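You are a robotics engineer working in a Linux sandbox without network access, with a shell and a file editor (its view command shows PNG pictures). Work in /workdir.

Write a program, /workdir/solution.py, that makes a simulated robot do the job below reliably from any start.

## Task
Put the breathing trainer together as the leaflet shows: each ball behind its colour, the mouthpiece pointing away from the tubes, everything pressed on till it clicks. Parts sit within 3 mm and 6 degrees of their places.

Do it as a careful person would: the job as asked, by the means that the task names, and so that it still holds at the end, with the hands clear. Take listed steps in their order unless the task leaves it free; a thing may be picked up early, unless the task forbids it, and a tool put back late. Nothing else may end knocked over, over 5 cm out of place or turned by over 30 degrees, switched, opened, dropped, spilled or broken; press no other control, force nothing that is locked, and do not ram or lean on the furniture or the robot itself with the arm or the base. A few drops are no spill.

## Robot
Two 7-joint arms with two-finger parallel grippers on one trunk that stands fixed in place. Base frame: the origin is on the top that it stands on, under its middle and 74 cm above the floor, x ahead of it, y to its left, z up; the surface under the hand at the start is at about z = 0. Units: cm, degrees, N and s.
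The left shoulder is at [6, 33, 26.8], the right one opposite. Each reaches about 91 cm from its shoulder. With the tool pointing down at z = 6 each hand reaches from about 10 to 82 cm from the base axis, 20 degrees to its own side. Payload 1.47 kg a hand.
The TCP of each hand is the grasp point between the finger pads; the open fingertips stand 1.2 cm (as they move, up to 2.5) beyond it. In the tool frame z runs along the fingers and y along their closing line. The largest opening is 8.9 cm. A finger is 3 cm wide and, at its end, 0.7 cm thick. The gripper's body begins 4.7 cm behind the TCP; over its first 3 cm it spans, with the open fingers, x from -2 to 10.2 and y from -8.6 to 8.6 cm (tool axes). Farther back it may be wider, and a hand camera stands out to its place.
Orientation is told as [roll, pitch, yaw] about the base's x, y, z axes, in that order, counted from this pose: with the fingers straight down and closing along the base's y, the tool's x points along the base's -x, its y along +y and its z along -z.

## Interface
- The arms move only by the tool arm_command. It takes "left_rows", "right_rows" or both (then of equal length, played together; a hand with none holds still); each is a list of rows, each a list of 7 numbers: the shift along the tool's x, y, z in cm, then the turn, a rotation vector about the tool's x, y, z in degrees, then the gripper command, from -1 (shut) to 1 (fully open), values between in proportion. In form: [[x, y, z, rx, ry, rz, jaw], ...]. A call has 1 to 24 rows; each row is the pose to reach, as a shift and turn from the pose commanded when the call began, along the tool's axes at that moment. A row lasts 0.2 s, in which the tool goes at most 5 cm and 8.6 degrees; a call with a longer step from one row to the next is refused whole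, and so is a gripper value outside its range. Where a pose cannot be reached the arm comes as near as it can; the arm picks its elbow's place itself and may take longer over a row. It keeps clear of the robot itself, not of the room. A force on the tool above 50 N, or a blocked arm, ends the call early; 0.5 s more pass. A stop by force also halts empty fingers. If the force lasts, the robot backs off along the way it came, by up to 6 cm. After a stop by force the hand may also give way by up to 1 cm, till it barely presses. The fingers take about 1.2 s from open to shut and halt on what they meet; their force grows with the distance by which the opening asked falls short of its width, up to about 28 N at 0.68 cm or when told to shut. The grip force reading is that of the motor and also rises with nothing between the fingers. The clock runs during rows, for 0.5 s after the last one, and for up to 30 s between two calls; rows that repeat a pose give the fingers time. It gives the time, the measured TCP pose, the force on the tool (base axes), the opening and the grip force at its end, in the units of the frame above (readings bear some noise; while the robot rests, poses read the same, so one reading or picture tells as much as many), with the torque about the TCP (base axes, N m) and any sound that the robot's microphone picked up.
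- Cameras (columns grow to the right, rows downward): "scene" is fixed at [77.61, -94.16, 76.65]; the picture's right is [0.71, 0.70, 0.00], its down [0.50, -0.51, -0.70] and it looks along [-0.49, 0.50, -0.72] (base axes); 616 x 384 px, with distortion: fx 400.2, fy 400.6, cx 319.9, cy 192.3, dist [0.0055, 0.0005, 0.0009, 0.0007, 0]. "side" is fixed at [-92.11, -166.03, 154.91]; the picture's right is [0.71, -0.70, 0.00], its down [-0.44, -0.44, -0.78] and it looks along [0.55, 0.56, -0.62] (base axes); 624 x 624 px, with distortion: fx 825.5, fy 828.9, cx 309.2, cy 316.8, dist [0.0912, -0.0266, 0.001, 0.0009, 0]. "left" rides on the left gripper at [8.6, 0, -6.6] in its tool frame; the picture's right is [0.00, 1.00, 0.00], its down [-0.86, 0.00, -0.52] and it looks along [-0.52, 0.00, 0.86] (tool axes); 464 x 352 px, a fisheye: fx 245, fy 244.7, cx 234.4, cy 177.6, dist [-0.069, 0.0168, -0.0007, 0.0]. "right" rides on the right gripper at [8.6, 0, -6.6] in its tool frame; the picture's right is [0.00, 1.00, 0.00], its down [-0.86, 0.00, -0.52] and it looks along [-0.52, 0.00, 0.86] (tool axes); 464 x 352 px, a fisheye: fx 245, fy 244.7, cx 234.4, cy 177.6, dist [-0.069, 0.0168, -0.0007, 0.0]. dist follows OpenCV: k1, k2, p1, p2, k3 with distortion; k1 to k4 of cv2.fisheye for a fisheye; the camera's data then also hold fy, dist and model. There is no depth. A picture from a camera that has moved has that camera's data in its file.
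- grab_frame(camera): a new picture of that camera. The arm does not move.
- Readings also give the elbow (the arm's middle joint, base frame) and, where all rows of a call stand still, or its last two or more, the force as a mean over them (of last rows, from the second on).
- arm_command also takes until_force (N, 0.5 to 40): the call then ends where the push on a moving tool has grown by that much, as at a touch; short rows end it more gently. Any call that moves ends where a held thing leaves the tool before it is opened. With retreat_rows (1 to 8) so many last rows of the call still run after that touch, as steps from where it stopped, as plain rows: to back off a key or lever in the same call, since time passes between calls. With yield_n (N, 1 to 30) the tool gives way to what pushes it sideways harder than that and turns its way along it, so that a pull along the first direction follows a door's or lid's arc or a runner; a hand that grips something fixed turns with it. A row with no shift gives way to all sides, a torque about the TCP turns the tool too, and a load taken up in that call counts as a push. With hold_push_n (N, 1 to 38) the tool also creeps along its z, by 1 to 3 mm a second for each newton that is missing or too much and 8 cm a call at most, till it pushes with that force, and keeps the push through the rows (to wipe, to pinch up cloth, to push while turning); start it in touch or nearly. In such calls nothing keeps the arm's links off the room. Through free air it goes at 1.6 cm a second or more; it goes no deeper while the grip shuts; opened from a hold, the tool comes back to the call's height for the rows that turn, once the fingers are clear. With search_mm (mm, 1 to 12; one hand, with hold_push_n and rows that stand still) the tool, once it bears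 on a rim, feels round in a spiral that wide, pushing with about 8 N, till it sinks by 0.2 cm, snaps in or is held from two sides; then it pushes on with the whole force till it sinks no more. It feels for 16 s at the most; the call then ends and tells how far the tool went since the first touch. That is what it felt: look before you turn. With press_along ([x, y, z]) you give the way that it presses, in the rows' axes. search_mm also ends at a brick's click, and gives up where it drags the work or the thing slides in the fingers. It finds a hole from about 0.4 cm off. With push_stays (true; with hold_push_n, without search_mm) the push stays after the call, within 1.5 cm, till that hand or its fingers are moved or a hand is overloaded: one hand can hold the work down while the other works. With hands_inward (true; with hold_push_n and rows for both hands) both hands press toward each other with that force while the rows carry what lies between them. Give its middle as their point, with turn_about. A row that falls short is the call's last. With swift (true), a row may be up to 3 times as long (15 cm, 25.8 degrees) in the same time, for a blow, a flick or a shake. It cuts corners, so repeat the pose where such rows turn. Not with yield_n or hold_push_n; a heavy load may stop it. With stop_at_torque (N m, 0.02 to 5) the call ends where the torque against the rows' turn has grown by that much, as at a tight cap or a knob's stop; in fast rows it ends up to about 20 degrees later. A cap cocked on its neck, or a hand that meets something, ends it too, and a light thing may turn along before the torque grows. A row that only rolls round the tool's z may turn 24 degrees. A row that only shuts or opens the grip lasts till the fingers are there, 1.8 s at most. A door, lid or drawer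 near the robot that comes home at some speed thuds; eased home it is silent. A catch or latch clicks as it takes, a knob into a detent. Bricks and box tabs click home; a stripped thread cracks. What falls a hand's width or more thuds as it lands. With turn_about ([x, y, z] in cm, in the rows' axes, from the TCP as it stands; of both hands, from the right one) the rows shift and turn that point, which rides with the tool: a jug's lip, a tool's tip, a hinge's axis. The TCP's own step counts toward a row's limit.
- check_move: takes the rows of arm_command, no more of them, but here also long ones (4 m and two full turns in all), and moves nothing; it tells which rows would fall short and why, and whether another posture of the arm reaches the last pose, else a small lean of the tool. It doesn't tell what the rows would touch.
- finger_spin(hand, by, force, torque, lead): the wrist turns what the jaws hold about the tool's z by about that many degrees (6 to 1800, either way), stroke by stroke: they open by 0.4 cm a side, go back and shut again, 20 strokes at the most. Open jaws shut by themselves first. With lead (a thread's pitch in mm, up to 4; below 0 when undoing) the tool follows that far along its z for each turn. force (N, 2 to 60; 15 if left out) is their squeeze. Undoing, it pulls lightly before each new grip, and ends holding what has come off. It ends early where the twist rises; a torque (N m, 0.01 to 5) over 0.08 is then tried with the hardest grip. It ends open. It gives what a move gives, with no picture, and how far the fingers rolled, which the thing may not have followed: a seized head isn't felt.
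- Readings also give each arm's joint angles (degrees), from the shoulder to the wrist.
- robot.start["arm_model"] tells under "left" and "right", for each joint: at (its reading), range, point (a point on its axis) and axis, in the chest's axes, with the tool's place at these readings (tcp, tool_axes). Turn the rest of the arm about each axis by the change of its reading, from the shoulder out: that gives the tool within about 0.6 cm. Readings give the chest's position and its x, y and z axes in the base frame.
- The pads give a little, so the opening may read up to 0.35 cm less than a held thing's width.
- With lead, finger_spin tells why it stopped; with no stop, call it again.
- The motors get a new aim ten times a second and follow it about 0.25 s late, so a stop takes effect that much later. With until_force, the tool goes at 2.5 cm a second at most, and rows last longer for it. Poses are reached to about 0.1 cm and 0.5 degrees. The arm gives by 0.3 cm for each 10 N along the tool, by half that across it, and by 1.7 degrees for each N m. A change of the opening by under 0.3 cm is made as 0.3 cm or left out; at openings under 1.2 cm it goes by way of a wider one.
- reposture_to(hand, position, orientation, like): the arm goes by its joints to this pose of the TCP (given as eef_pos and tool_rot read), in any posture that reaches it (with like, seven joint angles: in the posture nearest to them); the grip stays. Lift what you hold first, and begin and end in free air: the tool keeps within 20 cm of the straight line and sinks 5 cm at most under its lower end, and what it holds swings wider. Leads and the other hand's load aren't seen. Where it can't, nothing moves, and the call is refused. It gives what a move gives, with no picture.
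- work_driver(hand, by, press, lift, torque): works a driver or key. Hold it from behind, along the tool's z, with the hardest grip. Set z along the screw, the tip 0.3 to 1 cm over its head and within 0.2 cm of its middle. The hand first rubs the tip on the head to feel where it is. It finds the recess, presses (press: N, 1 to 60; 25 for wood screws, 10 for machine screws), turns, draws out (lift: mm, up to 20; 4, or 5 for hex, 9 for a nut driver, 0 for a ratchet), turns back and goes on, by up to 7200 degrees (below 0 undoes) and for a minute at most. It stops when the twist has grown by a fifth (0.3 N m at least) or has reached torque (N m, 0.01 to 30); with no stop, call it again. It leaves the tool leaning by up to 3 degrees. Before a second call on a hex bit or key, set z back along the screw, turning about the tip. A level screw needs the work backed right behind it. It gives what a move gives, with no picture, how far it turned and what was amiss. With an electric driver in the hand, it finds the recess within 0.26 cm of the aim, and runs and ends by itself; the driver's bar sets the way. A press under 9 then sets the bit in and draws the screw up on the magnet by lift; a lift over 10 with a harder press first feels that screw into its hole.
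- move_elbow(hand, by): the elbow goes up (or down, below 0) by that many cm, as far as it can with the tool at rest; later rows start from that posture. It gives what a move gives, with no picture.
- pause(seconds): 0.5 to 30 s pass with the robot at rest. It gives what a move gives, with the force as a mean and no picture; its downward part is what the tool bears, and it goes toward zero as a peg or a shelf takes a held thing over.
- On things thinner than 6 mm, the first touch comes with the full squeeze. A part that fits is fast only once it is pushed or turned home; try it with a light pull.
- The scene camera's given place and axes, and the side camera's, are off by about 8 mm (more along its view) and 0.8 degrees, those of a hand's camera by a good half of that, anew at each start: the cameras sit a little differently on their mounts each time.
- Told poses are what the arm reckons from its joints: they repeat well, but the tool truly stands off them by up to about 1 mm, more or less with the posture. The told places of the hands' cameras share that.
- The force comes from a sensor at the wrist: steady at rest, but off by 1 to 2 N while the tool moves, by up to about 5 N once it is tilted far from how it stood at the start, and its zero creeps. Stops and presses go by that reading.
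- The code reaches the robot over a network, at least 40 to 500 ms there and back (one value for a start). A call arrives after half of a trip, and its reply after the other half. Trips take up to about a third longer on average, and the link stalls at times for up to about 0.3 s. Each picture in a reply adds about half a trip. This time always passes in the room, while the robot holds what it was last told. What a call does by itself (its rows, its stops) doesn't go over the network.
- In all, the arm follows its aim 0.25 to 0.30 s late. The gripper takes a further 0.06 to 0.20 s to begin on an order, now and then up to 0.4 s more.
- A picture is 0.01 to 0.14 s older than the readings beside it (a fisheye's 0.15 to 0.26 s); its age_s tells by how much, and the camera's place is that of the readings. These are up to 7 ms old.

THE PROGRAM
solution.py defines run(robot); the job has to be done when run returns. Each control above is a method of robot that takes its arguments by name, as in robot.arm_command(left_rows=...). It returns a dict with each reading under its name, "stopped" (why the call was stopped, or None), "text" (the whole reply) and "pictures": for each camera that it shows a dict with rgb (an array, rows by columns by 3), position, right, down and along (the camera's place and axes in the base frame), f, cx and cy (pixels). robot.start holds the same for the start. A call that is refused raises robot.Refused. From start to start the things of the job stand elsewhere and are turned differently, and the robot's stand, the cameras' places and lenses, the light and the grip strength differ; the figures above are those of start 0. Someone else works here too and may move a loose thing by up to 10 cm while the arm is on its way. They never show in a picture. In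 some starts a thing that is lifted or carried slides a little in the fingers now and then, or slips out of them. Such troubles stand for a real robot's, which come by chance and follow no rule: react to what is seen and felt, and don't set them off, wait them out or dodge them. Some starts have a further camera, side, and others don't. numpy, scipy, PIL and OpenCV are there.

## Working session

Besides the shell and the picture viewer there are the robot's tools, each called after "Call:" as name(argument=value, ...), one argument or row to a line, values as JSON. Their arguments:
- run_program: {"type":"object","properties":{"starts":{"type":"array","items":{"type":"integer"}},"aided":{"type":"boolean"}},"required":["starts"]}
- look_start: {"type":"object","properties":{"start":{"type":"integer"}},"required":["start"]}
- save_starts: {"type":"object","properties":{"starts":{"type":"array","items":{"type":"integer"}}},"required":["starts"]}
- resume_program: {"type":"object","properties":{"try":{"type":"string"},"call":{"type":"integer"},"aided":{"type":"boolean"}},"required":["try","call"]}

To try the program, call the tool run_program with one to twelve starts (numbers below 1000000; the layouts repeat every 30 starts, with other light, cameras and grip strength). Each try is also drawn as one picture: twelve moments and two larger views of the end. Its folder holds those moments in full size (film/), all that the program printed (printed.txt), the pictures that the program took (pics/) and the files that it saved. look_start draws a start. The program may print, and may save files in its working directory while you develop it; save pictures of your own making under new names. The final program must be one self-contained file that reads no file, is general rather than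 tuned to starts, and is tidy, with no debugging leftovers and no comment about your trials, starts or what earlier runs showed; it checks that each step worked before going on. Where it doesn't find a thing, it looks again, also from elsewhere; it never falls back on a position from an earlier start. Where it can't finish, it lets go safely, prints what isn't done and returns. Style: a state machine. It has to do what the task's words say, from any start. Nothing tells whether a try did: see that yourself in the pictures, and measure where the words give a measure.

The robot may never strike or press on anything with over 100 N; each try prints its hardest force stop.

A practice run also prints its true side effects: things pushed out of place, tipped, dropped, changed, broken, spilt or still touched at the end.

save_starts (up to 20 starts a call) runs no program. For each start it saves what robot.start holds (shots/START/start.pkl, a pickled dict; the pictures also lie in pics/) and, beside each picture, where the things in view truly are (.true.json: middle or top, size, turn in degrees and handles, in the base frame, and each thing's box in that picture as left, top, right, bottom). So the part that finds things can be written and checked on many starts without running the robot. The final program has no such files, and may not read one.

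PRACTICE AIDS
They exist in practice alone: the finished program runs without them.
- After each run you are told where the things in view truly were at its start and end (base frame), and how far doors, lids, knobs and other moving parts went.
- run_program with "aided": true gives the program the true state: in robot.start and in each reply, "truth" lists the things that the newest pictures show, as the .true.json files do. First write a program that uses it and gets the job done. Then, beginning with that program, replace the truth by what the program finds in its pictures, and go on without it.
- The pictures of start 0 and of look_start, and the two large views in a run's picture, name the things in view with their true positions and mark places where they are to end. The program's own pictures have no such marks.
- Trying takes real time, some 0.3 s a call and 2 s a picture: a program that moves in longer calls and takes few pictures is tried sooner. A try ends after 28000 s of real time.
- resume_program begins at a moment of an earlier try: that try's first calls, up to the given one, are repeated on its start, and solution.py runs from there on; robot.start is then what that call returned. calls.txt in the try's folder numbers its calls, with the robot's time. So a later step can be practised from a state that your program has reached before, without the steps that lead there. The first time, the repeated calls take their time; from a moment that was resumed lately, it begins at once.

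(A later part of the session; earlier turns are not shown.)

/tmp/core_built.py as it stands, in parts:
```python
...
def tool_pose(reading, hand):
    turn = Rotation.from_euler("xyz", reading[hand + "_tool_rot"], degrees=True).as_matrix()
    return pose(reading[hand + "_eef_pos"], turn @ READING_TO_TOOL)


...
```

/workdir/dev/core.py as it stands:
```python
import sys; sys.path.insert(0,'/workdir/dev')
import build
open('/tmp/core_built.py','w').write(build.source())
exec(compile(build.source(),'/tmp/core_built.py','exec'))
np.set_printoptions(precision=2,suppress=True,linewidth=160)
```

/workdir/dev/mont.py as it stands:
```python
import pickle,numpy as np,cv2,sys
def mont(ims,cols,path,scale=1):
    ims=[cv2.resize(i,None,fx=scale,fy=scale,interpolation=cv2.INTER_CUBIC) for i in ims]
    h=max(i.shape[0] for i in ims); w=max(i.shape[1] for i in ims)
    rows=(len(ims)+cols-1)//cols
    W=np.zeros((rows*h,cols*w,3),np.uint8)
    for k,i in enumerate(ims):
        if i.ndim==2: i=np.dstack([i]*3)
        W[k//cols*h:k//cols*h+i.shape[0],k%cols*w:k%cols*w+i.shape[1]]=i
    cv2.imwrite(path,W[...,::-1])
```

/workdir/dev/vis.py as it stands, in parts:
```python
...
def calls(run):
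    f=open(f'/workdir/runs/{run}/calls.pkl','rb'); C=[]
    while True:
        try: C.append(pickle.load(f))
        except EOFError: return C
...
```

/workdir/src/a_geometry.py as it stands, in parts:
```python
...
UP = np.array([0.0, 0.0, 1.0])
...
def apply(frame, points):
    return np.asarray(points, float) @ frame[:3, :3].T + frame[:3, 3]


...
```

Call:
run_program(
  starts=[46,31,32,49,34,57],
  aided=true,
)

```text
start 46: the program ran to its end; ended at 878 s after 540 calls; force stops 0; side effects: none; picture: runs/013_start46/film.png
truly, at the start (base frame, cm): trainer base middle [30.1, -48.5, 6.9], turned 8.0 degrees; red ball middle [19.4, -30.2, 1.7], turned 157.0 degrees; yellow ball middle [24.2, -19.2, 1.7], turned 157.0 degrees; green ball middle [20.5, -23.1, 1.7], turned -39.0 degrees; clear tube middle [31.5, -22.4, 6.4], turned 157.0 degrees; clear tube middle [29.1, -27.9, 6.4], turned 157.0 degrees; clear tube middle [26.8, -33.4, 6.4], turned 157.0 degrees; trainer cover middle [46.1, -69.0, 0.9], turned 172.0 degrees; air filter middle [12.1, -52.4, 1.9], turned -27.0 degrees; mouthpiece middle [20.2, -75.9, 1.6], turned -68.0 degrees; red lead middle [38.4, -1.3, 0.2]; filter holder middle [27.0, -64.0, 0.5], turned -90.0 degrees; blue lead middle [38.5, -10.3, 0.2]; lead chart middle [59.1, 16.0, 8.9], turned -90.0 degrees; red plug middle [23.7, -3.6, 0.6], turned -90.0 degrees; red plug middle [23.7, 1.0, 0.6], turned -90.0 degrees
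truly, at the end (base frame, cm): trainer base middle [29.9, -48.3, 6.9], turned 8.0 degrees; red ball middle [24.7, -46.7, 2.7], turned 86.0 degrees; yellow ball middle [28.5, -46.2, 2.7], turned 44.0 degrees; green ball middle [32.3, -45.6, 2.7], turned -64.0 degrees; clear tube middle [32.2, -45.5, 7.4], turned -127.0 degrees; clear tube middle [28.5, -46.1, 7.4], turned 163.0 degrees; clear tube middle [24.7, -46.6, 7.4], turned 75.0 degrees; trainer cover middle [29.6, -45.9, 13.4], turned 8.0 degrees; air filter middle [30.0, -50.8, 3.5], turned -19.0 degrees; mouthpiece middle [20.2, -75.9, 1.6], turned -68.0 degrees; filter holder middle [27.0, -64.0, 0.5], turned -90.0 degrees; leaflet middle [55.1, -39.0, 13.3], turned -102.0 degrees; peg drainer middle [25.3, -26.1, 1.0], turned -114.0 degrees; blue plug middle [23.7, -12.6, 0.6], turned -90.0 degrees; muscle stimulator middle [36.0, 40.5, 3.7], turned -90.0 degrees
press_on: the tube did not find its seat
align: the base is not where it was
align: the base is not where it was
align: the base is not where it was
align: the base is not where it was
align: the base is not where it was
align: the base is not where it was
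align: the base is not where it was
align: the base is not where it was
align: the base is not where it was
align: the base is not where it was
align: the base is not where it was
Not done: filter, mouthpiece

start 31: the program ran to its end; ended at 1390 s after 922 calls; force stops 0; side effects: none; picture: runs/013_start31/film.png
truly, at the start (base frame, cm): trainer base middle [15.2, -50.3, 6.9], turned -56.0 degrees; red ball middle [26.8, -30.6, 1.7], turned 151.0 degrees; yellow ball middle [32.6, -20.1, 1.7], turned 151.0 degrees; green ball middle [29.7, -25.4, 1.7], turned 151.0 degrees; clear tube middle [39.6, -24.0, 6.4], turned 151.0 degrees; clear tube middle [36.7, -29.3, 6.4], turned 151.0 degrees; clear tube middle [33.8, -34.5, 6.4], turned 151.0 degrees; trainer cover middle [33.4, -53.0, 0.9], turned 72.0 degrees; air filter middle [19.8, -63.8, 1.9], turned 168.0 degrees; mouthpiece middle [33.2, -72.8, 1.6], turned -99.0 degrees; red lead middle [38.4, -1.3, 0.2]; blue lead middle [38.5, -10.3, 0.2]; lead chart middle [59.1, 16.0, 8.9], turned -90.0 degrees; filter holder middle [27.0, -64.0, 0.5], turned -90.0 degrees; red plug middle [23.7, -3.6, 0.6], turned -90.0 degrees; red plug middle [23.7, 1.0, 0.6], turned -90.0 degrees
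truly, at the end (base frame, cm): trainer base middle [15.6, -50.5, 6.9], turned -56.0 degrees; red ball middle [14.9, -45.1, 2.7], turned 88.0 degrees; yellow ball middle [16.9, -48.2, 2.7], turned 56.0 degrees; green ball middle [19.0, -51.5, 2.7], turned 106.0 degrees; clear tube middle [19.1, -51.4, 7.4], turned -11.0 degrees; clear tube middle [16.9, -48.3, 7.4], turned 80.0 degrees; clear tube middle [14.8, -45.1, 7.4], turned 65.0 degrees; trainer cover middle [17.6, -49.2, 13.4], turned -56.0 degrees; air filter middle [15.7, -56.2, 3.5], turned 90.0 degrees; mouthpiece middle [14.9, -56.8, 6.0], turned -55.0 degrees; filter holder middle [27.0, -64.0, 0.5], turned -90.0 degrees; peg drainer middle [33.2, -27.3, 1.0], turned -119.0 degrees; muscle stimulator middle [36.0, 40.5, 3.7], turned -90.0 degrees
press_on: the tube did not find its seat
press_on: the tube did not find its seat
press_on: the tube did not find its seat
press_on: the tube did not find its seat
press_on: the tube did not find its seat
press_on: the tube did not find its seat
press_on: the tube did not find its seat
press_on: the tube did not find its seat
push_home: the tube did not click home
align: the base is not where it was
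press_on: the filter did not find its seat
align: the base is not where it was
align: the base is not where it was
align: the base is not where it was
align: the base or the mouthpiece has shifted
The breathing trainer is put together.

start 32: the program ran to its end; ended at 347 s after 238 calls; force stops 0; side effects: none; picture: runs/013_start32/film.png
truly, at the start (base frame, cm): trainer base middle [16.8, -8.2, 6.9], turned 12.0 degrees; red ball middle [21.9, 7.5, 1.7], turned -149.0 degrees; yellow ball middle [15.7, 17.8, 1.7], turned -149.0 degrees; green ball middle [18.8, 12.6, 1.7], turned -149.0 degrees; clear tube middle [22.6, 21.9, 6.4], turned -149.0 degrees; clear tube middle [25.7, 16.7, 6.4], turned -149.0 degrees; clear tube middle [28.8, 11.6, 6.4], turned -149.0 degrees; trainer cover middle [28.4, -25.0, 0.9], turned 89.0 degrees; air filter middle [2.2, -15.9, 1.9], turned 179.0 degrees; mouthpiece middle [16.4, -20.8, 1.2], turned 8.0 degrees; leaflet middle [49.9, -15.1, 13.3], turned -91.0 degrees; blue lead middle [33.5, 34.7, 0.2]; filter holder middle [22.0, -19.0, 0.5], turned -90.0 degrees; red lead middle [33.4, 43.7, 0.2]; peg drainer middle [22.3, 14.7, 1.0], turned -59.0 degrees; blue plug middle [18.7, 32.4, 0.6], turned -90.0 degrees
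truly, at the end (base frame, cm): trainer base middle [16.9, -8.2, 6.9], turned 11.0 degrees; red ball middle [21.9, 7.5, 1.7], turned -149.0 degrees; yellow ball middle [15.7, 17.8, 1.7], turned -149.0 degrees; green ball middle [18.8, 12.6, 1.7], turned -149.0 degrees; clear tube middle [22.6, 21.9, 6.4], turned -149.0 degrees; clear tube middle [25.7, 16.7, 6.4], turned -149.0 degrees; clear tube middle [11.6, -6.8, 7.4], turned 87.0 degrees; trainer cover middle [28.4, -25.0, 0.9], turned 89.0 degrees; air filter middle [2.2, -15.9, 1.9], turned 179.0 degrees; mouthpiece middle [16.4, -20.8, 1.2], turned 8.0 degrees; peg drainer middle [22.3, 14.7, 1.0], turned -59.0 degrees; blue plug middle [18.7, 32.4, 0.6], turned -90.0 degrees; blue plug middle [18.7, 37.0, 0.6], turned -90.0 degrees; blue lead middle [33.5, 34.7, 0.2]; red plug middle [18.7, 41.4, 0.6], turned -90.0 degrees; pad board middle [25.5, 61.0, 1.4], turned -90.0 degrees
press_on: the tube did not find its seat
press_on: the tube did not find its seat
pick: the tube is not where it was
pick: the arm fell short of a pose
pick: there is no clear way for the arm
pick: there is no clear way for the arm
pick: there is no clear way for the arm
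pick: there is no clear way for the arm
pick: there is no clear way for the arm
pick: there is no clear way for the arm
pick: there is no clear way for the arm
pick: there is no clear way for the arm
pick: there is no clear way for the arm
Not done: tube behind the yellow dot, tube behind the green dot, red ball, yellow ball, green ball, cover, filter, mouthpiece

start 49: the program ran to its end; ended at 831 s after 484 calls; force stops 0; side effects: none; picture: runs/013_start49/film.png
truly, at the start (base frame, cm): trainer base middle [23.5, -39.9, 6.9], turned -149.0 degrees; red ball middle [17.5, -23.7, 1.7], turned -163.0 degrees; yellow ball middle [13.8, -12.1, 1.7], turned -162.0 degrees; green ball middle [24.0, -24.4, 1.7], turned -74.0 degrees; clear tube middle [21.4, -9.7, 6.4], turned -162.0 degrees; clear tube middle [23.3, -15.4, 6.4], turned -162.0 degrees; clear tube middle [25.1, -21.1, 6.4], turned -162.0 degrees; trainer cover middle [38.4, -48.9, 0.9], turned 105.0 degrees; air filter middle [37.5, -36.9, 1.9], turned 158.0 degrees; mouthpiece middle [18.6, -55.1, 1.2], turned 56.0 degrees; blue lead middle [38.5, -0.3, 0.2]; leaflet middle [58.8, -38.5, 13.3], turned -86.0 degrees; red lead middle [38.4, 8.7, 0.2]; filter holder middle [27.0, -54.0, 0.5], turned -90.0 degrees; blue plug middle [23.7, -2.6, 0.6], turned -90.0 degrees; blue plug middle [23.7, 2.0, 0.6], turned -90.0 degrees
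truly, at the end (base frame, cm): trainer base middle [36.0, -18.0, 6.9], turned -89.0 degrees; red ball middle [17.5, -23.7, 1.7], turned -163.0 degrees; yellow ball middle [13.8, -12.1, 1.7], turned -162.0 degrees; green ball middle [24.0, -24.4, 1.7], turned -74.0 degrees; clear tube middle [38.4, -20.7, 8.0], turned -77.0 degrees; clear tube middle [38.4, -16.9, 7.4], turned -138.0 degrees; clear tube middle [38.4, -13.1, 7.4], turned 108.0 degrees; trainer cover middle [38.4, -48.9, 0.9], turned 105.0 degrees; air filter middle [37.5, -36.9, 1.9], turned 158.0 degrees; mouthpiece middle [18.6, -55.1, 1.2], turned 56.0 degrees; leaflet middle [58.8, -38.5, 13.3], turned -86.0 degrees; peg drainer middle [19.5, -16.6, 1.0], turned -72.0 degrees; filter holder middle [27.0, -54.0, 0.5], turned -90.0 degrees; blue lead middle [38.5, -0.3, 0.2]; blue plug middle [23.7, -2.6, 0.6], turned -90.0 degrees; muscle stimulator middle [36.0, 50.5, 3.7], turned -90.0 degrees
press_on: the tube did not find its seat
press_on: the tube did not go home
pick: the tube is not where it was
choose: the tube is not where it was
pick: the tube is not where it was
choose: the tube is not where it was
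choose: the tube is not where it was
choose: the tube is not where it was
pick: the tube is not where it was
Not done: tube behind the green dot, red ball, yellow ball, green ball, cover, filter, mouthpiece

start 34: the program ran to its end; ended at 704 s after 458 calls; force stops 0; side effects: none; picture: runs/013_start34/film.png
truly, at the start (base frame, cm): trainer base middle [22.8, -51.0, 6.9], turned 17.0 degrees; red ball middle [17.1, -30.8, 1.7], turned -180.0 degrees; yellow ball middle [15.2, -17.6, 1.7], turned -167.0 degrees; green ball middle [17.1, -24.8, 1.7], turned -180.0 degrees; clear tube middle [25.0, -18.8, 6.4], turned -180.0 degrees; clear tube middle [25.1, -24.8, 6.4], turned -180.0 degrees; clear tube middle [25.1, -30.8, 6.4], turned -180.0 degrees; trainer cover middle [43.9, -75.1, 0.9], turned 154.0 degrees; air filter middle [36.9, -61.5, 1.9], turned 159.0 degrees; mouthpiece middle [14.1, -71.0, 1.6], turned -95.0 degrees; red lead middle [38.4, -1.3, 0.2]; blue lead middle [38.5, -10.3, 0.2]; lead chart middle [59.1, 16.0, 8.9], turned -90.0 degrees; red plug middle [23.7, 1.0, 0.6], turned -90.0 degrees; red plug middle [23.7, -3.6, 0.6], turned -90.0 degrees; pad board middle [30.5, 16.0, 1.4], turned -90.0 degrees
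truly, at the end (base frame, cm): trainer base middle [22.8, -50.9, 6.9], turned 16.0 degrees; red ball middle [17.3, -49.9, 2.7], turned -25.0 degrees; yellow ball middle [21.1, -48.9, 2.7], turned -14.0 degrees; green ball middle [24.7, -47.9, 2.7], turned 159.0 degrees; clear tube middle [24.7, -47.8, 7.4], turned 1.0 degrees; clear tube middle [21.1, -48.9, 7.4], turned 151.0 degrees; clear tube middle [17.4, -49.9, 7.4], turned 152.0 degrees; trainer cover middle [22.1, -48.6, 13.4], turned 16.0 degrees; air filter middle [48.0, -65.9, 1.9], turned 50.0 degrees; mouthpiece middle [14.1, -71.0, 1.6], turned -95.0 degrees; filter holder middle [27.0, -64.0, 0.5], turned -90.0 degrees; leaflet middle [58.0, -42.8, 13.3], turned -88.0 degrees; peg drainer middle [21.0, -24.8, 1.0], turned -90.0 degrees; blue plug middle [23.7, -12.6, 0.6], turned -90.0 degrees; muscle stimulator middle [36.0, 40.5, 3.7], turned -90.0 degrees
align: the base is not where it was
align: the base is not where it was
align: the base is not where it was
align: the base is not where it was
align: the base is not where it was
align: the base is not where it was
align: the base is not where it was
align: the base is not where it was
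align: the base is not where it was
align: the base is not where it was
align: the base is not where it was
Not done: filter, mouthpiece

start 57: the program ran to its end; ended at 304 s after 176 calls; force stops 0; side effects: none; picture: runs/013_start57/film.png
truly, at the start (base frame, cm): trainer base middle [19.9, -54.1, 6.9], turned -11.0 degrees; red ball middle [24.3, -38.4, 1.7], turned -157.0 degrees; yellow ball middle [19.6, -27.4, 1.7], turned -157.0 degrees; green ball middle [21.9, -32.9, 1.7], turned -157.0 degrees; clear tube middle [27.0, -24.3, 6.4], turned -157.0 degrees; clear tube middle [29.3, -29.8, 6.4], turned -157.0 degrees; clear tube middle [31.6, -35.3, 6.4], turned -157.0 degrees; trainer cover middle [36.6, -58.6, 0.9], turned 76.0 degrees; air filter middle [4.9, -61.1, 1.9], turned -143.0 degrees; mouthpiece middle [20.6, -78.4, 1.6], turned -86.0 degrees; lead chart middle [54.1, 11.0, 8.9], turned -90.0 degrees; red lead middle [33.4, -6.3, 0.2]; blue lead middle [33.5, -15.3, 0.2]; pad board middle [25.5, 11.0, 1.4], turned -90.0 degrees; filter holder middle [22.0, -69.0, 0.5], turned -90.0 degrees; red plug middle [18.7, -4.0, 0.6], turned -90.0 degrees
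truly, at the end (base frame, cm): trainer base middle [19.9, -54.1, 6.9], turned -11.0 degrees; red ball middle [24.2, -38.4, 1.7], turned -157.0 degrees; yellow ball middle [19.6, -27.4, 1.7], turned -157.0 degrees; green ball middle [21.9, -32.9, 1.7], turned -157.0 degrees; clear tube middle [27.0, -24.3, 6.4], turned -157.0 degrees; clear tube middle [29.3, -29.8, 6.4], turned -157.0 degrees; clear tube middle [34.5, -45.8, 5.8], turned 101.0 degrees; trainer cover middle [36.6, -58.6, 0.9], turned 76.0 degrees; air filter middle [4.9, -61.1, 1.9], turned -143.0 degrees; mouthpiece middle [20.6, -78.4, 1.6], turned -86.0 degrees; leaflet middle [53.8, -56.1, 13.3], turned -89.0 degrees; peg drainer middle [25.6, -31.3, 1.0], turned -67.0 degrees; filter holder middle [22.0, -69.0, 0.5], turned -90.0 degrees; blue lead middle [33.5, -15.3, 0.2]; blue plug middle [18.7, -17.6, 0.6], turned -90.0 degrees; blue plug middle [18.7, -13.0, 0.6], turned -90.0 degrees
align: the base or the tube has shifted
press_on: the tube met nothing at its seat
press_on: the tube met nothing at its seat
press_on: the tube met nothing at its seat
press_on: the tube met nothing at its seat
press_on: the tube met nothing at its seat
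press_on: the tube met nothing at its seat
press_on: the tube met nothing at its seat
press_on: the tube met nothing at its seat
press_on: the tube met nothing at its seat
press_on: the tube met nothing at its seat
Not done: tube behind the red dot, tube behind the yellow dot, tube behind the green dot, red ball, yellow ball, green ball, cover, filter, mouthpiece
```

```bash
cd /workdir/runs; f(){ grep -E "hold|sink|lens|!!|track base|closed" $1/log.txt | sed -e 's/ F \[.*\] \[/ [/' -e 's/gap [0-9.]* //' | cut -c1-150; }; f 013_start31 | head -64
```

```text
   lens [-0.41 0.35 -1.02 -0.23 0.13 0.08] [1.02 1.02 0.95] err [0.10 -0.02 -0.05] dyaw 0.8 ['red ball', 'yellow ball', 'green ball']
   closed 2.72 28.1 [-0.1, 0.0, 0.7]
   hold0 0.63/71 bias [-0.11 0.01 -0.03 0.12 0.16 -0.00] err [0.22 0.05 -0.04] tilt 0.1/0
   hold 1 0.59/122 saw [-0.02 0.00 0.02 0.00 0.06 -0.00]  err [0.21 0.02 -0.13] tilt 0.1/0 n 55
   hold 37 0.36/137 saw [-0.16 0.00 0.14 -0.00 -0.67 0.00] SLID [-0.16 0.00 0.14 -0.00 -0.67 0.00] err [-0.04 -0.13 0.11] tilt 0.8/0 n 58
   track base True 0.94/123 err [0.21 -0.03 -0.05] dyaw 0.7
   hold 1 0.60/93 saw [-0.01 0.00 0.01 0.00 0.04 -0.00]  err [-0.12 -0.08 0.13] tilt 0.2/1 n 61
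   track base True 0.93/147 0.88/269 err [0.16 0.01 -0.05] dyaw 0.7
   sink True [1.39 6.00] short [0.03 -0.01 0.58] F [-0.4, 0.3, 1.1]  [] n 63
   sink True [1.57 6.00] short [-0.21 0.20 0.45] F [-0.4, -0.2, 1.1]  [] n 66
   sink True [1.56 6.00] short [0.17 -0.24 0.56] F [0.0, 0.3, 1.0]  [] n 69
   sink True [1.48 6.00] short [-0.21 -0.09 0.61] F [-0.4, 0.2, 0.9]  [] n 72
   sink True [1.56 6.00] short [0.25 0.07 0.56] F [-0.6, 0.2, 0.7]  [] n 75
   sink True [1.48 6.00] short [-0.45 0.05 0.58] F [-0.1, 0.1, 0.9]  [] n 79
   sink True [1.59 6.00] short [0.34 -0.09 0.58] F [0.0, 0.1, 0.9]  [] n 82
   sink True [1.57 6.00] short [0.16 0.34 0.59] F [-0.2, 0.3, 1.4]  [] n 87
   sink True [1.50 6.00] short [-0.04 -0.36 0.56] F [-0.3, 0.1, 1.0]  [] n 90
   sink True [1.52 6.00] short [-0.31 0.46 0.57] F [-0.6, 0.3, 1.5]  [] n 93
   sink True [1.58 6.00] short [0.30 -0.43 0.58] F [0.0, 0.1, 0.7]  [] n 96
   !! Trouble the tube did not find its seat | call 97 tool [15.04 -45.56 13.35] None [-0.4, -0.1, 0.2]
   hold 37 0.41/138 saw [-0.04 0.00 0.04 -0.00 -0.38 0.00]  err [-0.02 -0.07 0.11] tilt 0.2/1 n 100
   hold 37 0.42/138 saw [-0.04 0.00 0.04 -0.00 -0.40 0.00]  err [-0.06 -0.15 0.07] tilt 0.2/1 n 103
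   track base True 0.98/130 err [0.20 -0.03 -0.05] dyaw 0.6
   hold 1 0.63/94 saw [0.00 0.00 0.01 -0.00 -0.21 0.00]  err [-0.04 -0.06 0.09] tilt 0.2/0 n 106
   track base True 0.99/147 0.92/277 err [0.17 0.01 -0.05] dyaw 0.7
   sink True [1.41 6.00] short [0.03 -0.04 0.55] F [-0.3, 0.1, 0.8]  [] n 108
   sink True [1.48 6.00] short [-0.21 0.18 0.43] F [-0.9, -0.2, 1.2]  [] n 111
   sink True [1.49 6.00] short [0.19 -0.21 0.56] F [-0.2, 0.3, 1.3]  [] n 114
   sink True [1.48 6.00] short [-0.23 -0.14 0.58] F [0.1, 0.2, 1.1]  [] n 117
   sink True [1.49 6.00] short [0.21 0.08 0.58] F [-0.3, 0.2, 1.1]  [] n 120
   sink True [1.54 6.00] short [-0.37 0.11 0.40] F [-0.7, -0.3, 0.3]  [] n 125
   sink True [1.48 6.00] short [0.39 -0.14 0.59] F [-0.2, 0.2, 1.1]  [] n 128
   sink True [1.47 6.00] short [0.02 0.31 0.56] F [-0.2, 0.1, 0.2]  [] n 131
   sink True [1.50 6.00] short [-0.00 -0.54 0.56] F [-0.3, 0.4, 0.8]  [] n 134
   sink True [1.45 6.00] short [-0.25 0.38 0.58] F [-0.3, 0.2, 1.1]  [] n 137
   sink True [1.46 6.00] short [0.35 -0.47 0.58] F [0.1, 0.0, 0.9]  [] n 140
   !! Trouble the tube did not find its seat | call 141 tool [15.06 -45.59 13.36] None [-0.4, 0.2, -0.1]
   hold 37 0.35/138 saw [-0.00 0.00 0.01 -0.00 -0.31 0.00] SLID [0.10 -0.00 -0.08 0.00 0.44 -0.00] err [0.08 -0.13 -0.02] tilt 0.6/0 n 144
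   hold 37 0.41/138 saw [-0.11 0.00 0.11 -0.00 -0.75 0.00] SLID [-0.11 0.00 0.11 -0.00 -0.75 0.00] err [-0.04 -0.10 0.15] tilt 0.7/0 n 147
   track base True 0.94/139 err [0.26 0.06 -0.05] dyaw 0.1
   hold 1 0.61/94 saw [-0.18 0.00 0.16 -0.00 -1.10 0.00] SLID [-0.18 0.00 0.16 -0.00 -1.10 0.00] err [-0.30 -0.08 0.33] tilt 0.9/1 n 150
   track base True 0.86/160 0.87/299 err [0.19 0.09 -0.05] dyaw -0.1
   sink True [1.38 6.00] short [-0.02 -0.01 0.41] F [-0.4, 0.4, 1.0]  [] n 152
   sink True [1.40 6.00] short [-0.17 0.21 0.41] F [-0.2, 0.2, 1.5]  [] n 155
   sink True [1.40 6.00] short [0.19 -0.21 0.42] F [-0.2, 0.2, 0.8]  [] n 158
   sink True [1.45 6.00] short [-0.17 -0.14 0.42] F [-0.4, 0.1, 1.0]  [] n 161
   sink True [1.42 6.00] short [0.15 0.13 0.43] F [-0.2, 0.1, 1.1]  [] n 164
   sink True [1.48 6.00] short [-0.34 0.02 0.40] F [-0.3, 0.2, 1.1]  [] n 167
   sink True [1.40 6.00] short [0.43 0.03 0.43] F [-0.3, 0.2, 0.6]  [] n 170
   sink True [1.45 6.00] short [-0.05 0.37 0.42] F [-0.4, 0.3, 1.1]  [] n 173
   sink True [1.46 6.00] short [0.13 -0.42 0.45] F [-0.3, 0.2, 1.0]  [] n 177
   sink True [1.45 6.00] short [-0.55 0.35 0.25] F [-0.3, 0.2, 0.9]  [] n 180
   sink True [0.34 22.00] short [-0.32 0.26 -0.28] F [-1.1, 0.0, 1.4] CLICK ['heard: snap'] n 181
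   closed 2.72 27.9 [0.2, 0.1, 0.8]
   hold0 0.76/137 bias [-0.16 0.02 0.00 0.02 0.39 -0.00] err [0.21 -0.10 -0.02] tilt 0.2/0
   hold 1 0.67/138 saw [0.01 0.00 0.00 -0.00 -0.15 0.00]  err [0.18 -0.04 -0.01] tilt 0.3/0 n 198
   hold 1 0.54/130 saw [0.04 -0.00 -0.03 -0.00 -0.45 0.00]  err [0.16 -0.15 -0.02] tilt 0.2/0 n 201
   track base True 0.94/160 err [0.25 0.02 -0.05] dyaw 0.6
   hold 1 0.66/71 saw [-0.05 0.00 0.04 -0.00 -1.34 0.00] SLID [-0.05 0.00 0.04 -0.00 -1.34 0.00] err [-0.05 -0.17 0.05] tilt 1.2/0 n 204
   track base True 0.88/149 0.94/308 err [0.22 0.04 -0.05] dyaw 0.6
   sink True [1.41 6.00] short [-0.06 -0.08 0.62] F [-0.4, 0.0, 0.8]  [] n 206
   sink True [1.64 6.00] short [-0.23 0.19 0.46] F [-0.5, -0.4, 0.3]  [] n 209
   sink True [1.54 6.00] short [0.20 -0.19 0.64] F [0.1, 0.0, 0.5]  [] n 212
   sink True [1.52 6.00] short [-0.20 -0.05 0.51] F [0.0, 0.3, 0.8]  [] n 216
```

```bash
cd /workdir/runs; f(){ grep -E "hold|sink|lens|!!|track base|closed" $1/log.txt | sed -e 's/ F \[.*\] \[/ [/' -e 's/gap [0-9.]* //' | cut -c1-170; }; f 013_start57 | head -22; echo; f 013_start32 | head -30
```

```text
   lens [0.03 -0.28 -0.51 -0.14 0.30 -0.03] [1.01 1.01 0.98] err [0.13 -0.08 -0.05] dyaw -0.1 ['red ball', 'yellow ball', 'green ball']
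   closed 2.76 28.0 [-0.3, -0.1, 0.1]
   hold0 0.59/128 bias [-0.08 -0.05 -0.04 0.28 -0.17 -0.00] err [-0.07 0.25 0.12] tilt 0.1/1
   hold 1 0.66/131 saw [0.05 -0.00 -0.04 -0.00 0.20 -0.00]  err [-0.04 0.18 0.08] tilt 0.1/1 n 55
   hold 37 0.41/127 saw [-0.02 -0.00 -0.06 -0.00 0.22 -0.00] SLID [-1.81 0.01 1.85 -0.00 7.18 -0.04] err [-1.16 0.18 1.86] tilt 7.3/1 n 58
   track base True 0.99/163 err [0.16 -0.08 -0.05] dyaw -0.1
   !! Trouble the base or the tube has shifted | call 58 tool [15.70 -50.82 26.86] None None
   hold 1 0.53/135 saw [-0.22 0.00 0.20 -0.00 1.03 -0.01] SLID [-0.22 0.00 0.20 -0.00 1.03 -0.01] err [-1.32 0.20 2.05] tilt 8.3/1 n 61
   hold 1 0.45/149 saw [0.05 -0.00 -0.06 0.00 -0.20 0.00]  err [-1.15 0.07 2.07] tilt 0.3/8 n 64
   track base True 0.93/179 err [0.14 -0.12 -0.05] dyaw 0.0
   hold 1 0.56/102 saw [-0.16 0.00 0.31 -0.00 6.41 -0.03] SLID [-0.16 0.00 0.31 -0.00 6.41 -0.03] err [-0.81 0.09 2.29] tilt 6.7/8 n 67
   track base True 0.88/228 0.92/407 err [0.11 -0.11 -0.05] dyaw 0.1
   sink False [1.42 6.00] short [-0.05 -0.03 -0.89] F [-0.2, 0.0, 0.1]  [] n 70
   !! Trouble the tube met nothing at its seat | call 70 tool [17.17 -53.34 13.33] None [-0.2, 0.0, 0.1]
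   hold 37 0.28/153 saw [-0.03 0.00 0.02 -0.00 0.23 -0.00] SLID [-0.47 0.00 0.35 0.00 -4.01 0.02] err [-1.65 0.04 2.71] tilt 4.0/14 n 73
   hold 1 0.47/163 saw [-0.17 0.00 0.17 -0.00 0.80 -0.00] SLID [-0.17 0.00 0.17 -0.00 0.80 -0.00] err [-1.69 0.08 2.89] tilt 0.9/10 n 76
   track base True 0.97/179 err [0.13 -0.10 -0.05] dyaw -0.1
   hold 1 0.50/122 saw [-0.12 0.00 0.11 -0.00 0.07 -0.00]  err [-1.77 0.11 2.86] tilt 0.3/11 n 79
   track base True 0.83/226 0.89/405 err [0.12 -0.10 -0.05] dyaw -0.0
   sink False [1.40 6.00] short [-0.05 0.09 -0.86] F [-0.2, -0.1, -0.1]  [] n 81
   !! Trouble the tube met nothing at its seat | call 81 tool [17.59 -53.74 13.88] None [-0.2, -0.1, -0.1]
   hold 1 0.42/162 saw [-0.05 0.00 0.05 -0.00 0.20 -0.00]  err [-1.75 0.11 2.89] tilt 0.2/11 n 84

   lens [0.05 -0.49 0.61 -0.61 -0.28 -0.46] [1.05 1.01 0.94] err [0.15 0.00 -0.05] dyaw -0.4 ['red ball', 'yellow ball', 'green ball']
   closed 2.71 27.7 [-0.1, 0.1, 0.4]
   hold0 0.58/153 bias [0.03 -0.06 -0.04 -0.66 -0.11 -0.00] err [-0.09 0.07 0.08] tilt 0.0/0
   hold 1 0.49/153 saw [-0.02 -0.00 0.01 -0.00 -0.21 -0.00]  err [-0.11 0.06 0.07] tilt 0.1/0 n 55
   hold 1 0.52/150 saw [-0.13 -0.00 0.11 -0.00 -0.33 -0.00] SLID [-0.13 -0.00 0.11 -0.00 -0.33 -0.00] err [-0.06 0.08 0.13] tilt 0.4/0 n 58
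   track base True 0.99/176 err [0.14 0.01 -0.05] dyaw -0.4
   hold 1 0.88/103 saw [-0.22 -0.00 0.15 -0.00 -2.28 -0.03] SLID [-0.22 -0.00 0.15 -0.00 -2.28 -0.03] err [-0.51 0.03 0.33] tilt 2.3/0 n 61
   track base True 0.95/219 0.96/395 err [0.13 -0.00 -0.05] dyaw -0.4
   sink True [1.44 6.00] short [-0.02 0.04 0.34] F [-0.2, -0.6, 0.6]  [] n 63
   sink True [1.43 6.00] short [-0.21 0.08 0.32] F [0.1, -0.3, 0.5]  [] n 66
   sink True [1.35 6.00] short [0.28 -0.16 0.35] F [0.2, 0.1, 0.2]  [] n 71
   sink True [1.39 6.00] short [-0.07 -0.27 0.36] F [0.3, -0.4, 0.7]  [] n 74
   sink True [1.43 6.00] short [0.08 0.25 0.35] F [0.1, -0.5, 0.5]  [] n 77
   sink True [1.45 6.00] short [-0.40 -0.17 0.34] F [0.2, -0.1, 0.3]  [] n 80
   sink True [1.36 6.00] short [0.42 0.09 0.36] F [0.1, -0.4, 0.6]  [] n 85
   sink True [1.38 6.00] short [-0.15 0.37 0.35] F [0.0, -0.3, -0.1]  [] n 88
   sink True [1.46 6.00] short [0.20 -0.30 0.36] F [0.1, -0.6, 0.7]  [] n 91
   sink True [1.35 6.00] short [-0.39 0.17 0.32] F [0.3, -0.5, 0.6]  [] n 97
   sink True [1.43 6.00] short [0.43 -0.17 0.39] F [0.2, -0.6, 0.6]  [] n 100
   !! Trouble the tube did not find its seat | call 101 tool [12.42 -7.16 13.36] None [0.2, -0.2, -0.4]
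   hold 1 0.57/148 saw [-0.06 -0.00 0.06 0.00 0.08 0.00]  err [-0.53 0.01 0.25] tilt 0.2/3 n 104
   hold 1 0.45/130 saw [-0.02 -0.00 0.01 -0.00 -0.27 -0.00]  err [-0.60 0.13 0.31] tilt 0.3/2 n 107
   track base True 0.99/166 err [0.14 -0.01 -0.05] dyaw -0.4
   hold 1 0.91/85 saw [0.20 0.00 -0.15 0.00 1.36 0.02] SLID [0.20 0.00 -0.15 0.00 1.36 0.02] err [-0.25 0.12 0.13] tilt 1.1/2 n 110
   track base True 0.94/199 0.97/365 err [0.16 -0.00 -0.05] dyaw -0.3
   sink True [1.40 6.00] short [0.01 0.10 0.51] F [0.2, -0.9, 1.0]  [] n 112
   sink True [1.51 6.00] short [0.00 -0.25 0.51] F [0.2, -0.5, 0.6]  [] n 115
   sink True [1.45 6.00] short [0.02 0.29 0.53] F [0.3, -0.7, 1.2]  [] n 118
   sink True [1.44 6.00] short [0.35 -0.03 0.53] F [0.3, -0.7, 0.8]  [] n 121
   sink True [1.53 6.00] short [-0.20 0.10 0.52] F [0.2, -0.6, 0.5]  [] n 124
```

```bash
cd /workdir/dev; cat > slides.py <<'E'
from vis import *
import sys
NAMES=('clear tube','red ball','yellow ball','green ball','trainer cover','air filter','mouthpiece')
def scan(run):
    C=calls(run); held=None; out=[]; pos={}
    for n,c in enumerate(C[1:],1):
        if isinstance(c[2],str): continue
        r=c[2]
        if 'right_eef_pos' in r: tool=tool_pose(r,'right'); gap=r['right_finger_gap']; grip=r['right_finger_force']
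        if 'heard' in r.get('text','') and 'snap' not in r['text']: out.append(f"  n{n} {c[0]} {re.findall('heard:.*',r['text'])} z{tool[2,3]:.0f}")
        if r.get('stopped') and 'as much as was asked' not in r['stopped']: out.append(f"  n{n} {c[0]} STOP {r['stopped'][:110]}")
        if not (grip>15 and gap>1.5): held=None
        elif c[0]=='grab_frame' and r.get('truth'):
            T=[t for t in r['truth'] if t['name'] in NAMES]
            if not T: continue
            t=min(T,key=lambda t:norm(apply(inv(tool),t['centre'])-(0,0,2))); p=apply(inv(tool),t['centre'])
            if norm(p)>8: continue
            if held is None: held=(p,t['name'],n)
            elif norm(p-held[0])>0.28: out.append(f"  n{n} {t['name']} slid {p-held[0]} since n{held[2]} tilt {t['tilt']} up-in-tool {UP@tool[:3,:3]}"); held=(p,t['name'],n)
            else: held=(held[0],held[1],n)
    return out
for run in sys.argv[1:]:
    print(run); print('\n'.join(scan(run)[:14]))
E
python3 slides.py $(cd ../runs; ls -d 013*) | grep -v "thud'\] z1[45]"
```

```text
013_start31
  n495 clear tube slid [-0.26  0.06 -0.09] since n455 tilt 0 up-in-tool [ 0.08 -0.   -1.  ]
  n556 arm_command ['heard: thud'] z16
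  n584 arm_command ['heard: thud'] z16
  n613 arm_command ['heard: thud'] z16
  n674 air filter slid [ 0.07 -0.05  0.4 ] since n671 tilt 45 up-in-tool [ 0.39  0.   -0.92]
  n765 air filter slid [-0.18  0.06  0.66] since n762 tilt 42 up-in-tool [ 0.39 -0.   -0.92]
  n833 air filter slid [-0.1  -0.08  0.28] since n830 tilt 39 up-in-tool [ 0.39  0.   -0.92]
013_start32

013_start34
  n183 arm_command ['heard: thud'] z16
  n212 arm_command ['heard: thud'] z16
  n241 arm_command ['heard: thud'] z16
013_start46
  n274 arm_command ['heard: thud'] z16
  n302 arm_command ['heard: thud'] z16
  n332 arm_command ['heard: thud'] z16
  n508 air filter slid [0.11 0.03 0.41] since n504 tilt 21 up-in-tool [ 0.02 -0.   -1.  ]
013_start49

013_start57
```

```bash
cd /workdir/runs; f(){ sed -e 's/ F \[.*\] \[/ [/' -e 's/gap [0-9.]* //' | cut -c1-150; }; grep -n "n 671" 013_start31/log.txt | cut -c1-10; awk '/plan \(.filter/{p=1} p' 013_start31/log.txt | grep -E "hold|!!|track base|sink" | f | head -36; echo; awk '/plan \(.filter/{p=1} p' 013_start46/log.txt | grep -E "hold|!!|track base|sink" | f | sed -n '1,7p;62,75p'
```

```text
365:   hol
   hold0 0.90/133 bias [-0.20 0.03 0.06 0.18 -0.61 -0.00] err [0.10 -0.15 -0.10] tilt 0.1/0
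   hold 1 0.87/135 saw [0.04 -0.00 -0.04 -0.00 0.06 -0.00]  err [0.17 -0.14 -0.03] tilt 0.1/0 n 658
   hold 1 0.92/133 saw [0.09 -0.00 -0.07 -0.00 0.41 -0.00]  err [-0.02 -0.07 0.01] tilt 0.1/0 n 661
   track base True 0.85/176 err [0.12 -0.05 -0.05] dyaw 0.6
   hold 1 0.95/127 saw [0.20 0.00 0.23 0.00 -0.76 0.00] SLID [0.20 0.00 0.23 0.00 -0.76 0.00] err [0.08 -0.07 0.03] tilt 0.7/1 n 664
   track base False 0.53/160 err [0.12 -0.05 -0.05] dyaw 0.6
   !! Trouble the base is not where it was | call 664 tool [15.53 -56.70 7.29] None None
   hold 1 0.95/127 saw [0.03 -0.00 -0.03 -0.00 0.21 -0.00]  err [0.09 -0.09 -0.07] tilt 22.3/22 n 668
   hold 1 0.92/127 saw [0.02 -0.00 -0.01 -0.00 0.36 -0.00]  err [0.22 -0.07 -0.10] tilt 22.2/22 n 671
   hold 1 0.82/128 saw [-0.01 0.00 0.19 0.00 -0.03 0.00]  err [0.23 -0.09 -0.25] tilt 44.4/45 n 674
   hold 1 0.94/128 saw [-0.02 0.00 0.21 0.00 -0.00 0.00] SLID [-0.02 0.00 0.21 0.00 -0.00 0.00] err [0.22 -0.12 -0.08] tilt 44.3/44 n 677
   hold 1 0.88/129 saw [0.01 -0.00 -0.01 -0.00 0.04 -0.00]  err [0.19 -0.09 -0.11] tilt 44.5/45 n 680
   hold 1 0.88/126 saw [-0.00 0.00 0.01 -0.00 0.21 -0.00]  err [0.19 -0.05 -0.05] tilt 44.3/44 n 683
   hold 1 0.86/126 saw [-0.00 0.00 0.01 -0.00 0.20 -0.00]  err [0.19 -0.09 -0.06] tilt 44.2/44 n 686
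   hold 1 0.86/126 saw [-0.01 0.00 0.01 -0.00 0.04 -0.00]  err [0.18 -0.06 -0.13] tilt 44.4/45 n 689
   hold 1 0.88/128 saw [0.01 -0.00 -0.02 0.00 -0.09 0.00]  err [0.21 -0.12 -0.03] tilt 29.5/29 n 693
   hold 1 0.88/128 saw [0.01 -0.00 -0.02 0.00 -0.12 0.00]  err [0.21 -0.12 -0.03] tilt 29.5/29 n 695
   hold 1 0.97/129 saw [0.01 -0.00 -0.00 -0.00 0.14 -0.00]  err [0.12 -0.09 -0.03] tilt 0.1/0 n 698
   track base True 0.88/174 err [0.17 -0.05 -0.05] dyaw 0.6
   hold 1 1.00/128 saw [-0.00 -0.00 -0.01 0.00 -0.02 0.00]  err [0.07 -0.08 0.01] tilt 0.1/0 n 701
   track base True 0.56/154 0.70/326 err [0.13 -0.05 -0.05] dyaw 0.5
   sink True [1.97 6.00] short [-0.07 -0.07 1.11] F [-0.5, -0.2, 0.8]  [] n 703
   sink True [2.03 6.00] short [0.14 0.19 1.30] F [-0.6, -0.3, 0.9]  [] n 707
   sink True [2.02 6.00] short [-0.16 -0.15 1.06] F [0.0, -0.2, 0.4]  [] n 710
   sink True [2.09 6.00] short [-0.20 0.13 1.22] F [0.5, -1.6, 1.2]  [] n 714
   sink True [2.05 6.00] short [0.22 -0.26 1.28] F [-0.5, -0.1, 0.9]  [] n 718
   sink True [2.09 6.00] short [-0.01 0.34 1.29] F [-0.3, -0.1, 1.1]  [] n 721
   sink True [2.03 6.00] short [-0.02 -0.42 1.31] F [-0.4, 0.1, 0.7]  [] n 724
   sink True [2.00 6.00] short [0.39 0.04 1.28] F [-0.4, -0.2, 0.6]  [] n 727
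   sink True [2.07 6.00] short [-0.37 -0.14 1.18] F [1.0, 0.1, 0.8]  [] n 730
   sink True [2.00 6.00] short [0.35 0.39 1.29] F [-0.4, 0.0, 0.9]  [] n 733
   sink True [1.98 6.00] short [-0.39 -0.47 1.33] F [-0.5, -0.4, 0.7]  [] n 736
   !! Trouble the filter did not find its seat | call 737 tool [15.29 -57.24 6.86] None [0.0, -0.1, 0.4]
   hold 1 0.98/126 saw [-0.01 0.00 0.01 -0.00 0.08 -0.00]  err [0.04 -0.06 -0.01] tilt 0.1/0 n 740
   hold 1 0.97/129 saw [0.01 -0.00 -0.01 -0.00 0.17 -0.00]  err [0.05 -0.12 0.00] tilt 0.1/0 n 743
   track base True 0.85/175 err [0.14 -0.06 -0.05] dyaw 0.4

   hold0 0.91/140 bias [0.08 0.06 0.05 -0.09 -0.92 -0.00] err [-0.28 -0.07 -0.11] tilt 0.2/0
   hold 1 0.90/140 saw [0.03 0.00 -0.01 -0.00 -0.01 -0.00]  err [-0.27 -0.08 -0.02] tilt 0.1/0 n 378
   hold 1 0.95/140 saw [0.05 0.00 -0.03 0.00 0.04 0.00]  err [-0.19 0.03 -0.04] tilt 0.1/0 n 381
   track base True 0.79/182 err [-0.15 0.10 -0.05] dyaw -0.4
   hold 1 0.92/140 saw [0.05 0.00 -0.02 0.00 0.29 0.00]  err [-0.27 -0.01 -0.08] tilt 0.4/0 n 384
   track base False 0.44/188 err [-0.15 0.10 -0.05] dyaw -0.4
   !! Trouble the base is not where it was | call 384 tool [34.95 -51.09 7.22] None None
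   track base False 0.42/193 err [-0.20 0.10 -0.05] dyaw -0.4
   !! Trouble the base is not where it was | call 489 tool [34.79 -51.08 7.29] None None
   hold 1 0.90/138 saw [0.01 -0.00 0.09 -0.00 -0.05 -0.00]  err [-0.26 0.04 -0.16] tilt 23.0/23 n 493
   hold 1 0.87/137 saw [-0.02 -0.00 0.13 -0.00 -0.01 -0.00]  err [-0.26 -0.19 -0.26] tilt 23.2/23 n 496
   hold 1 0.87/136 saw [-0.01 -0.00 0.12 0.00 0.08 0.00]  err [-0.26 -0.19 -0.26] tilt 23.2/23 n 498
   hold 1 0.95/139 saw [0.04 -0.00 0.06 -0.00 -0.14 -0.00]  err [-0.19 0.07 -0.13] tilt 0.1/0 n 501
   track base True 0.83/183 err [-0.19 0.11 -0.05] dyaw -0.3
   hold 1 0.89/138 saw [0.02 -0.00 0.08 -0.00 -0.16 -0.00]  err [-0.13 0.03 -0.18] tilt 0.2/0 n 504
   track base False 0.40/193 err [-0.19 0.11 -0.05] dyaw -0.3
   !! Trouble the base is not where it was | call 504 tool [34.77 -51.14 7.26] None None
   hold 37 0.11/133 saw [-0.30 -0.00 0.15 0.00 1.01 0.00] SLID [0.17 -0.00 0.44 -0.00 -2.20 -0.00] err [-0.18 -0.03 -0.11] tilt 21.0/21 n 508
   hold 1 0.88/136 saw [-0.02 -0.00 0.04 0.00 0.21 0.00]  err [-0.17 -0.14 -0.15] tilt 20.8/21 n 511
   hold 1 0.87/136 saw [-0.02 -0.00 0.04 0.00 0.29 0.00]  err [-0.17 -0.14 -0.15] tilt 20.8/21 n 513
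   hold 1 0.95/138 saw [0.00 -0.00 0.01 0.00 0.32 0.00]  err [-0.16 0.06 -0.08] tilt 0.0/0 n 516
```

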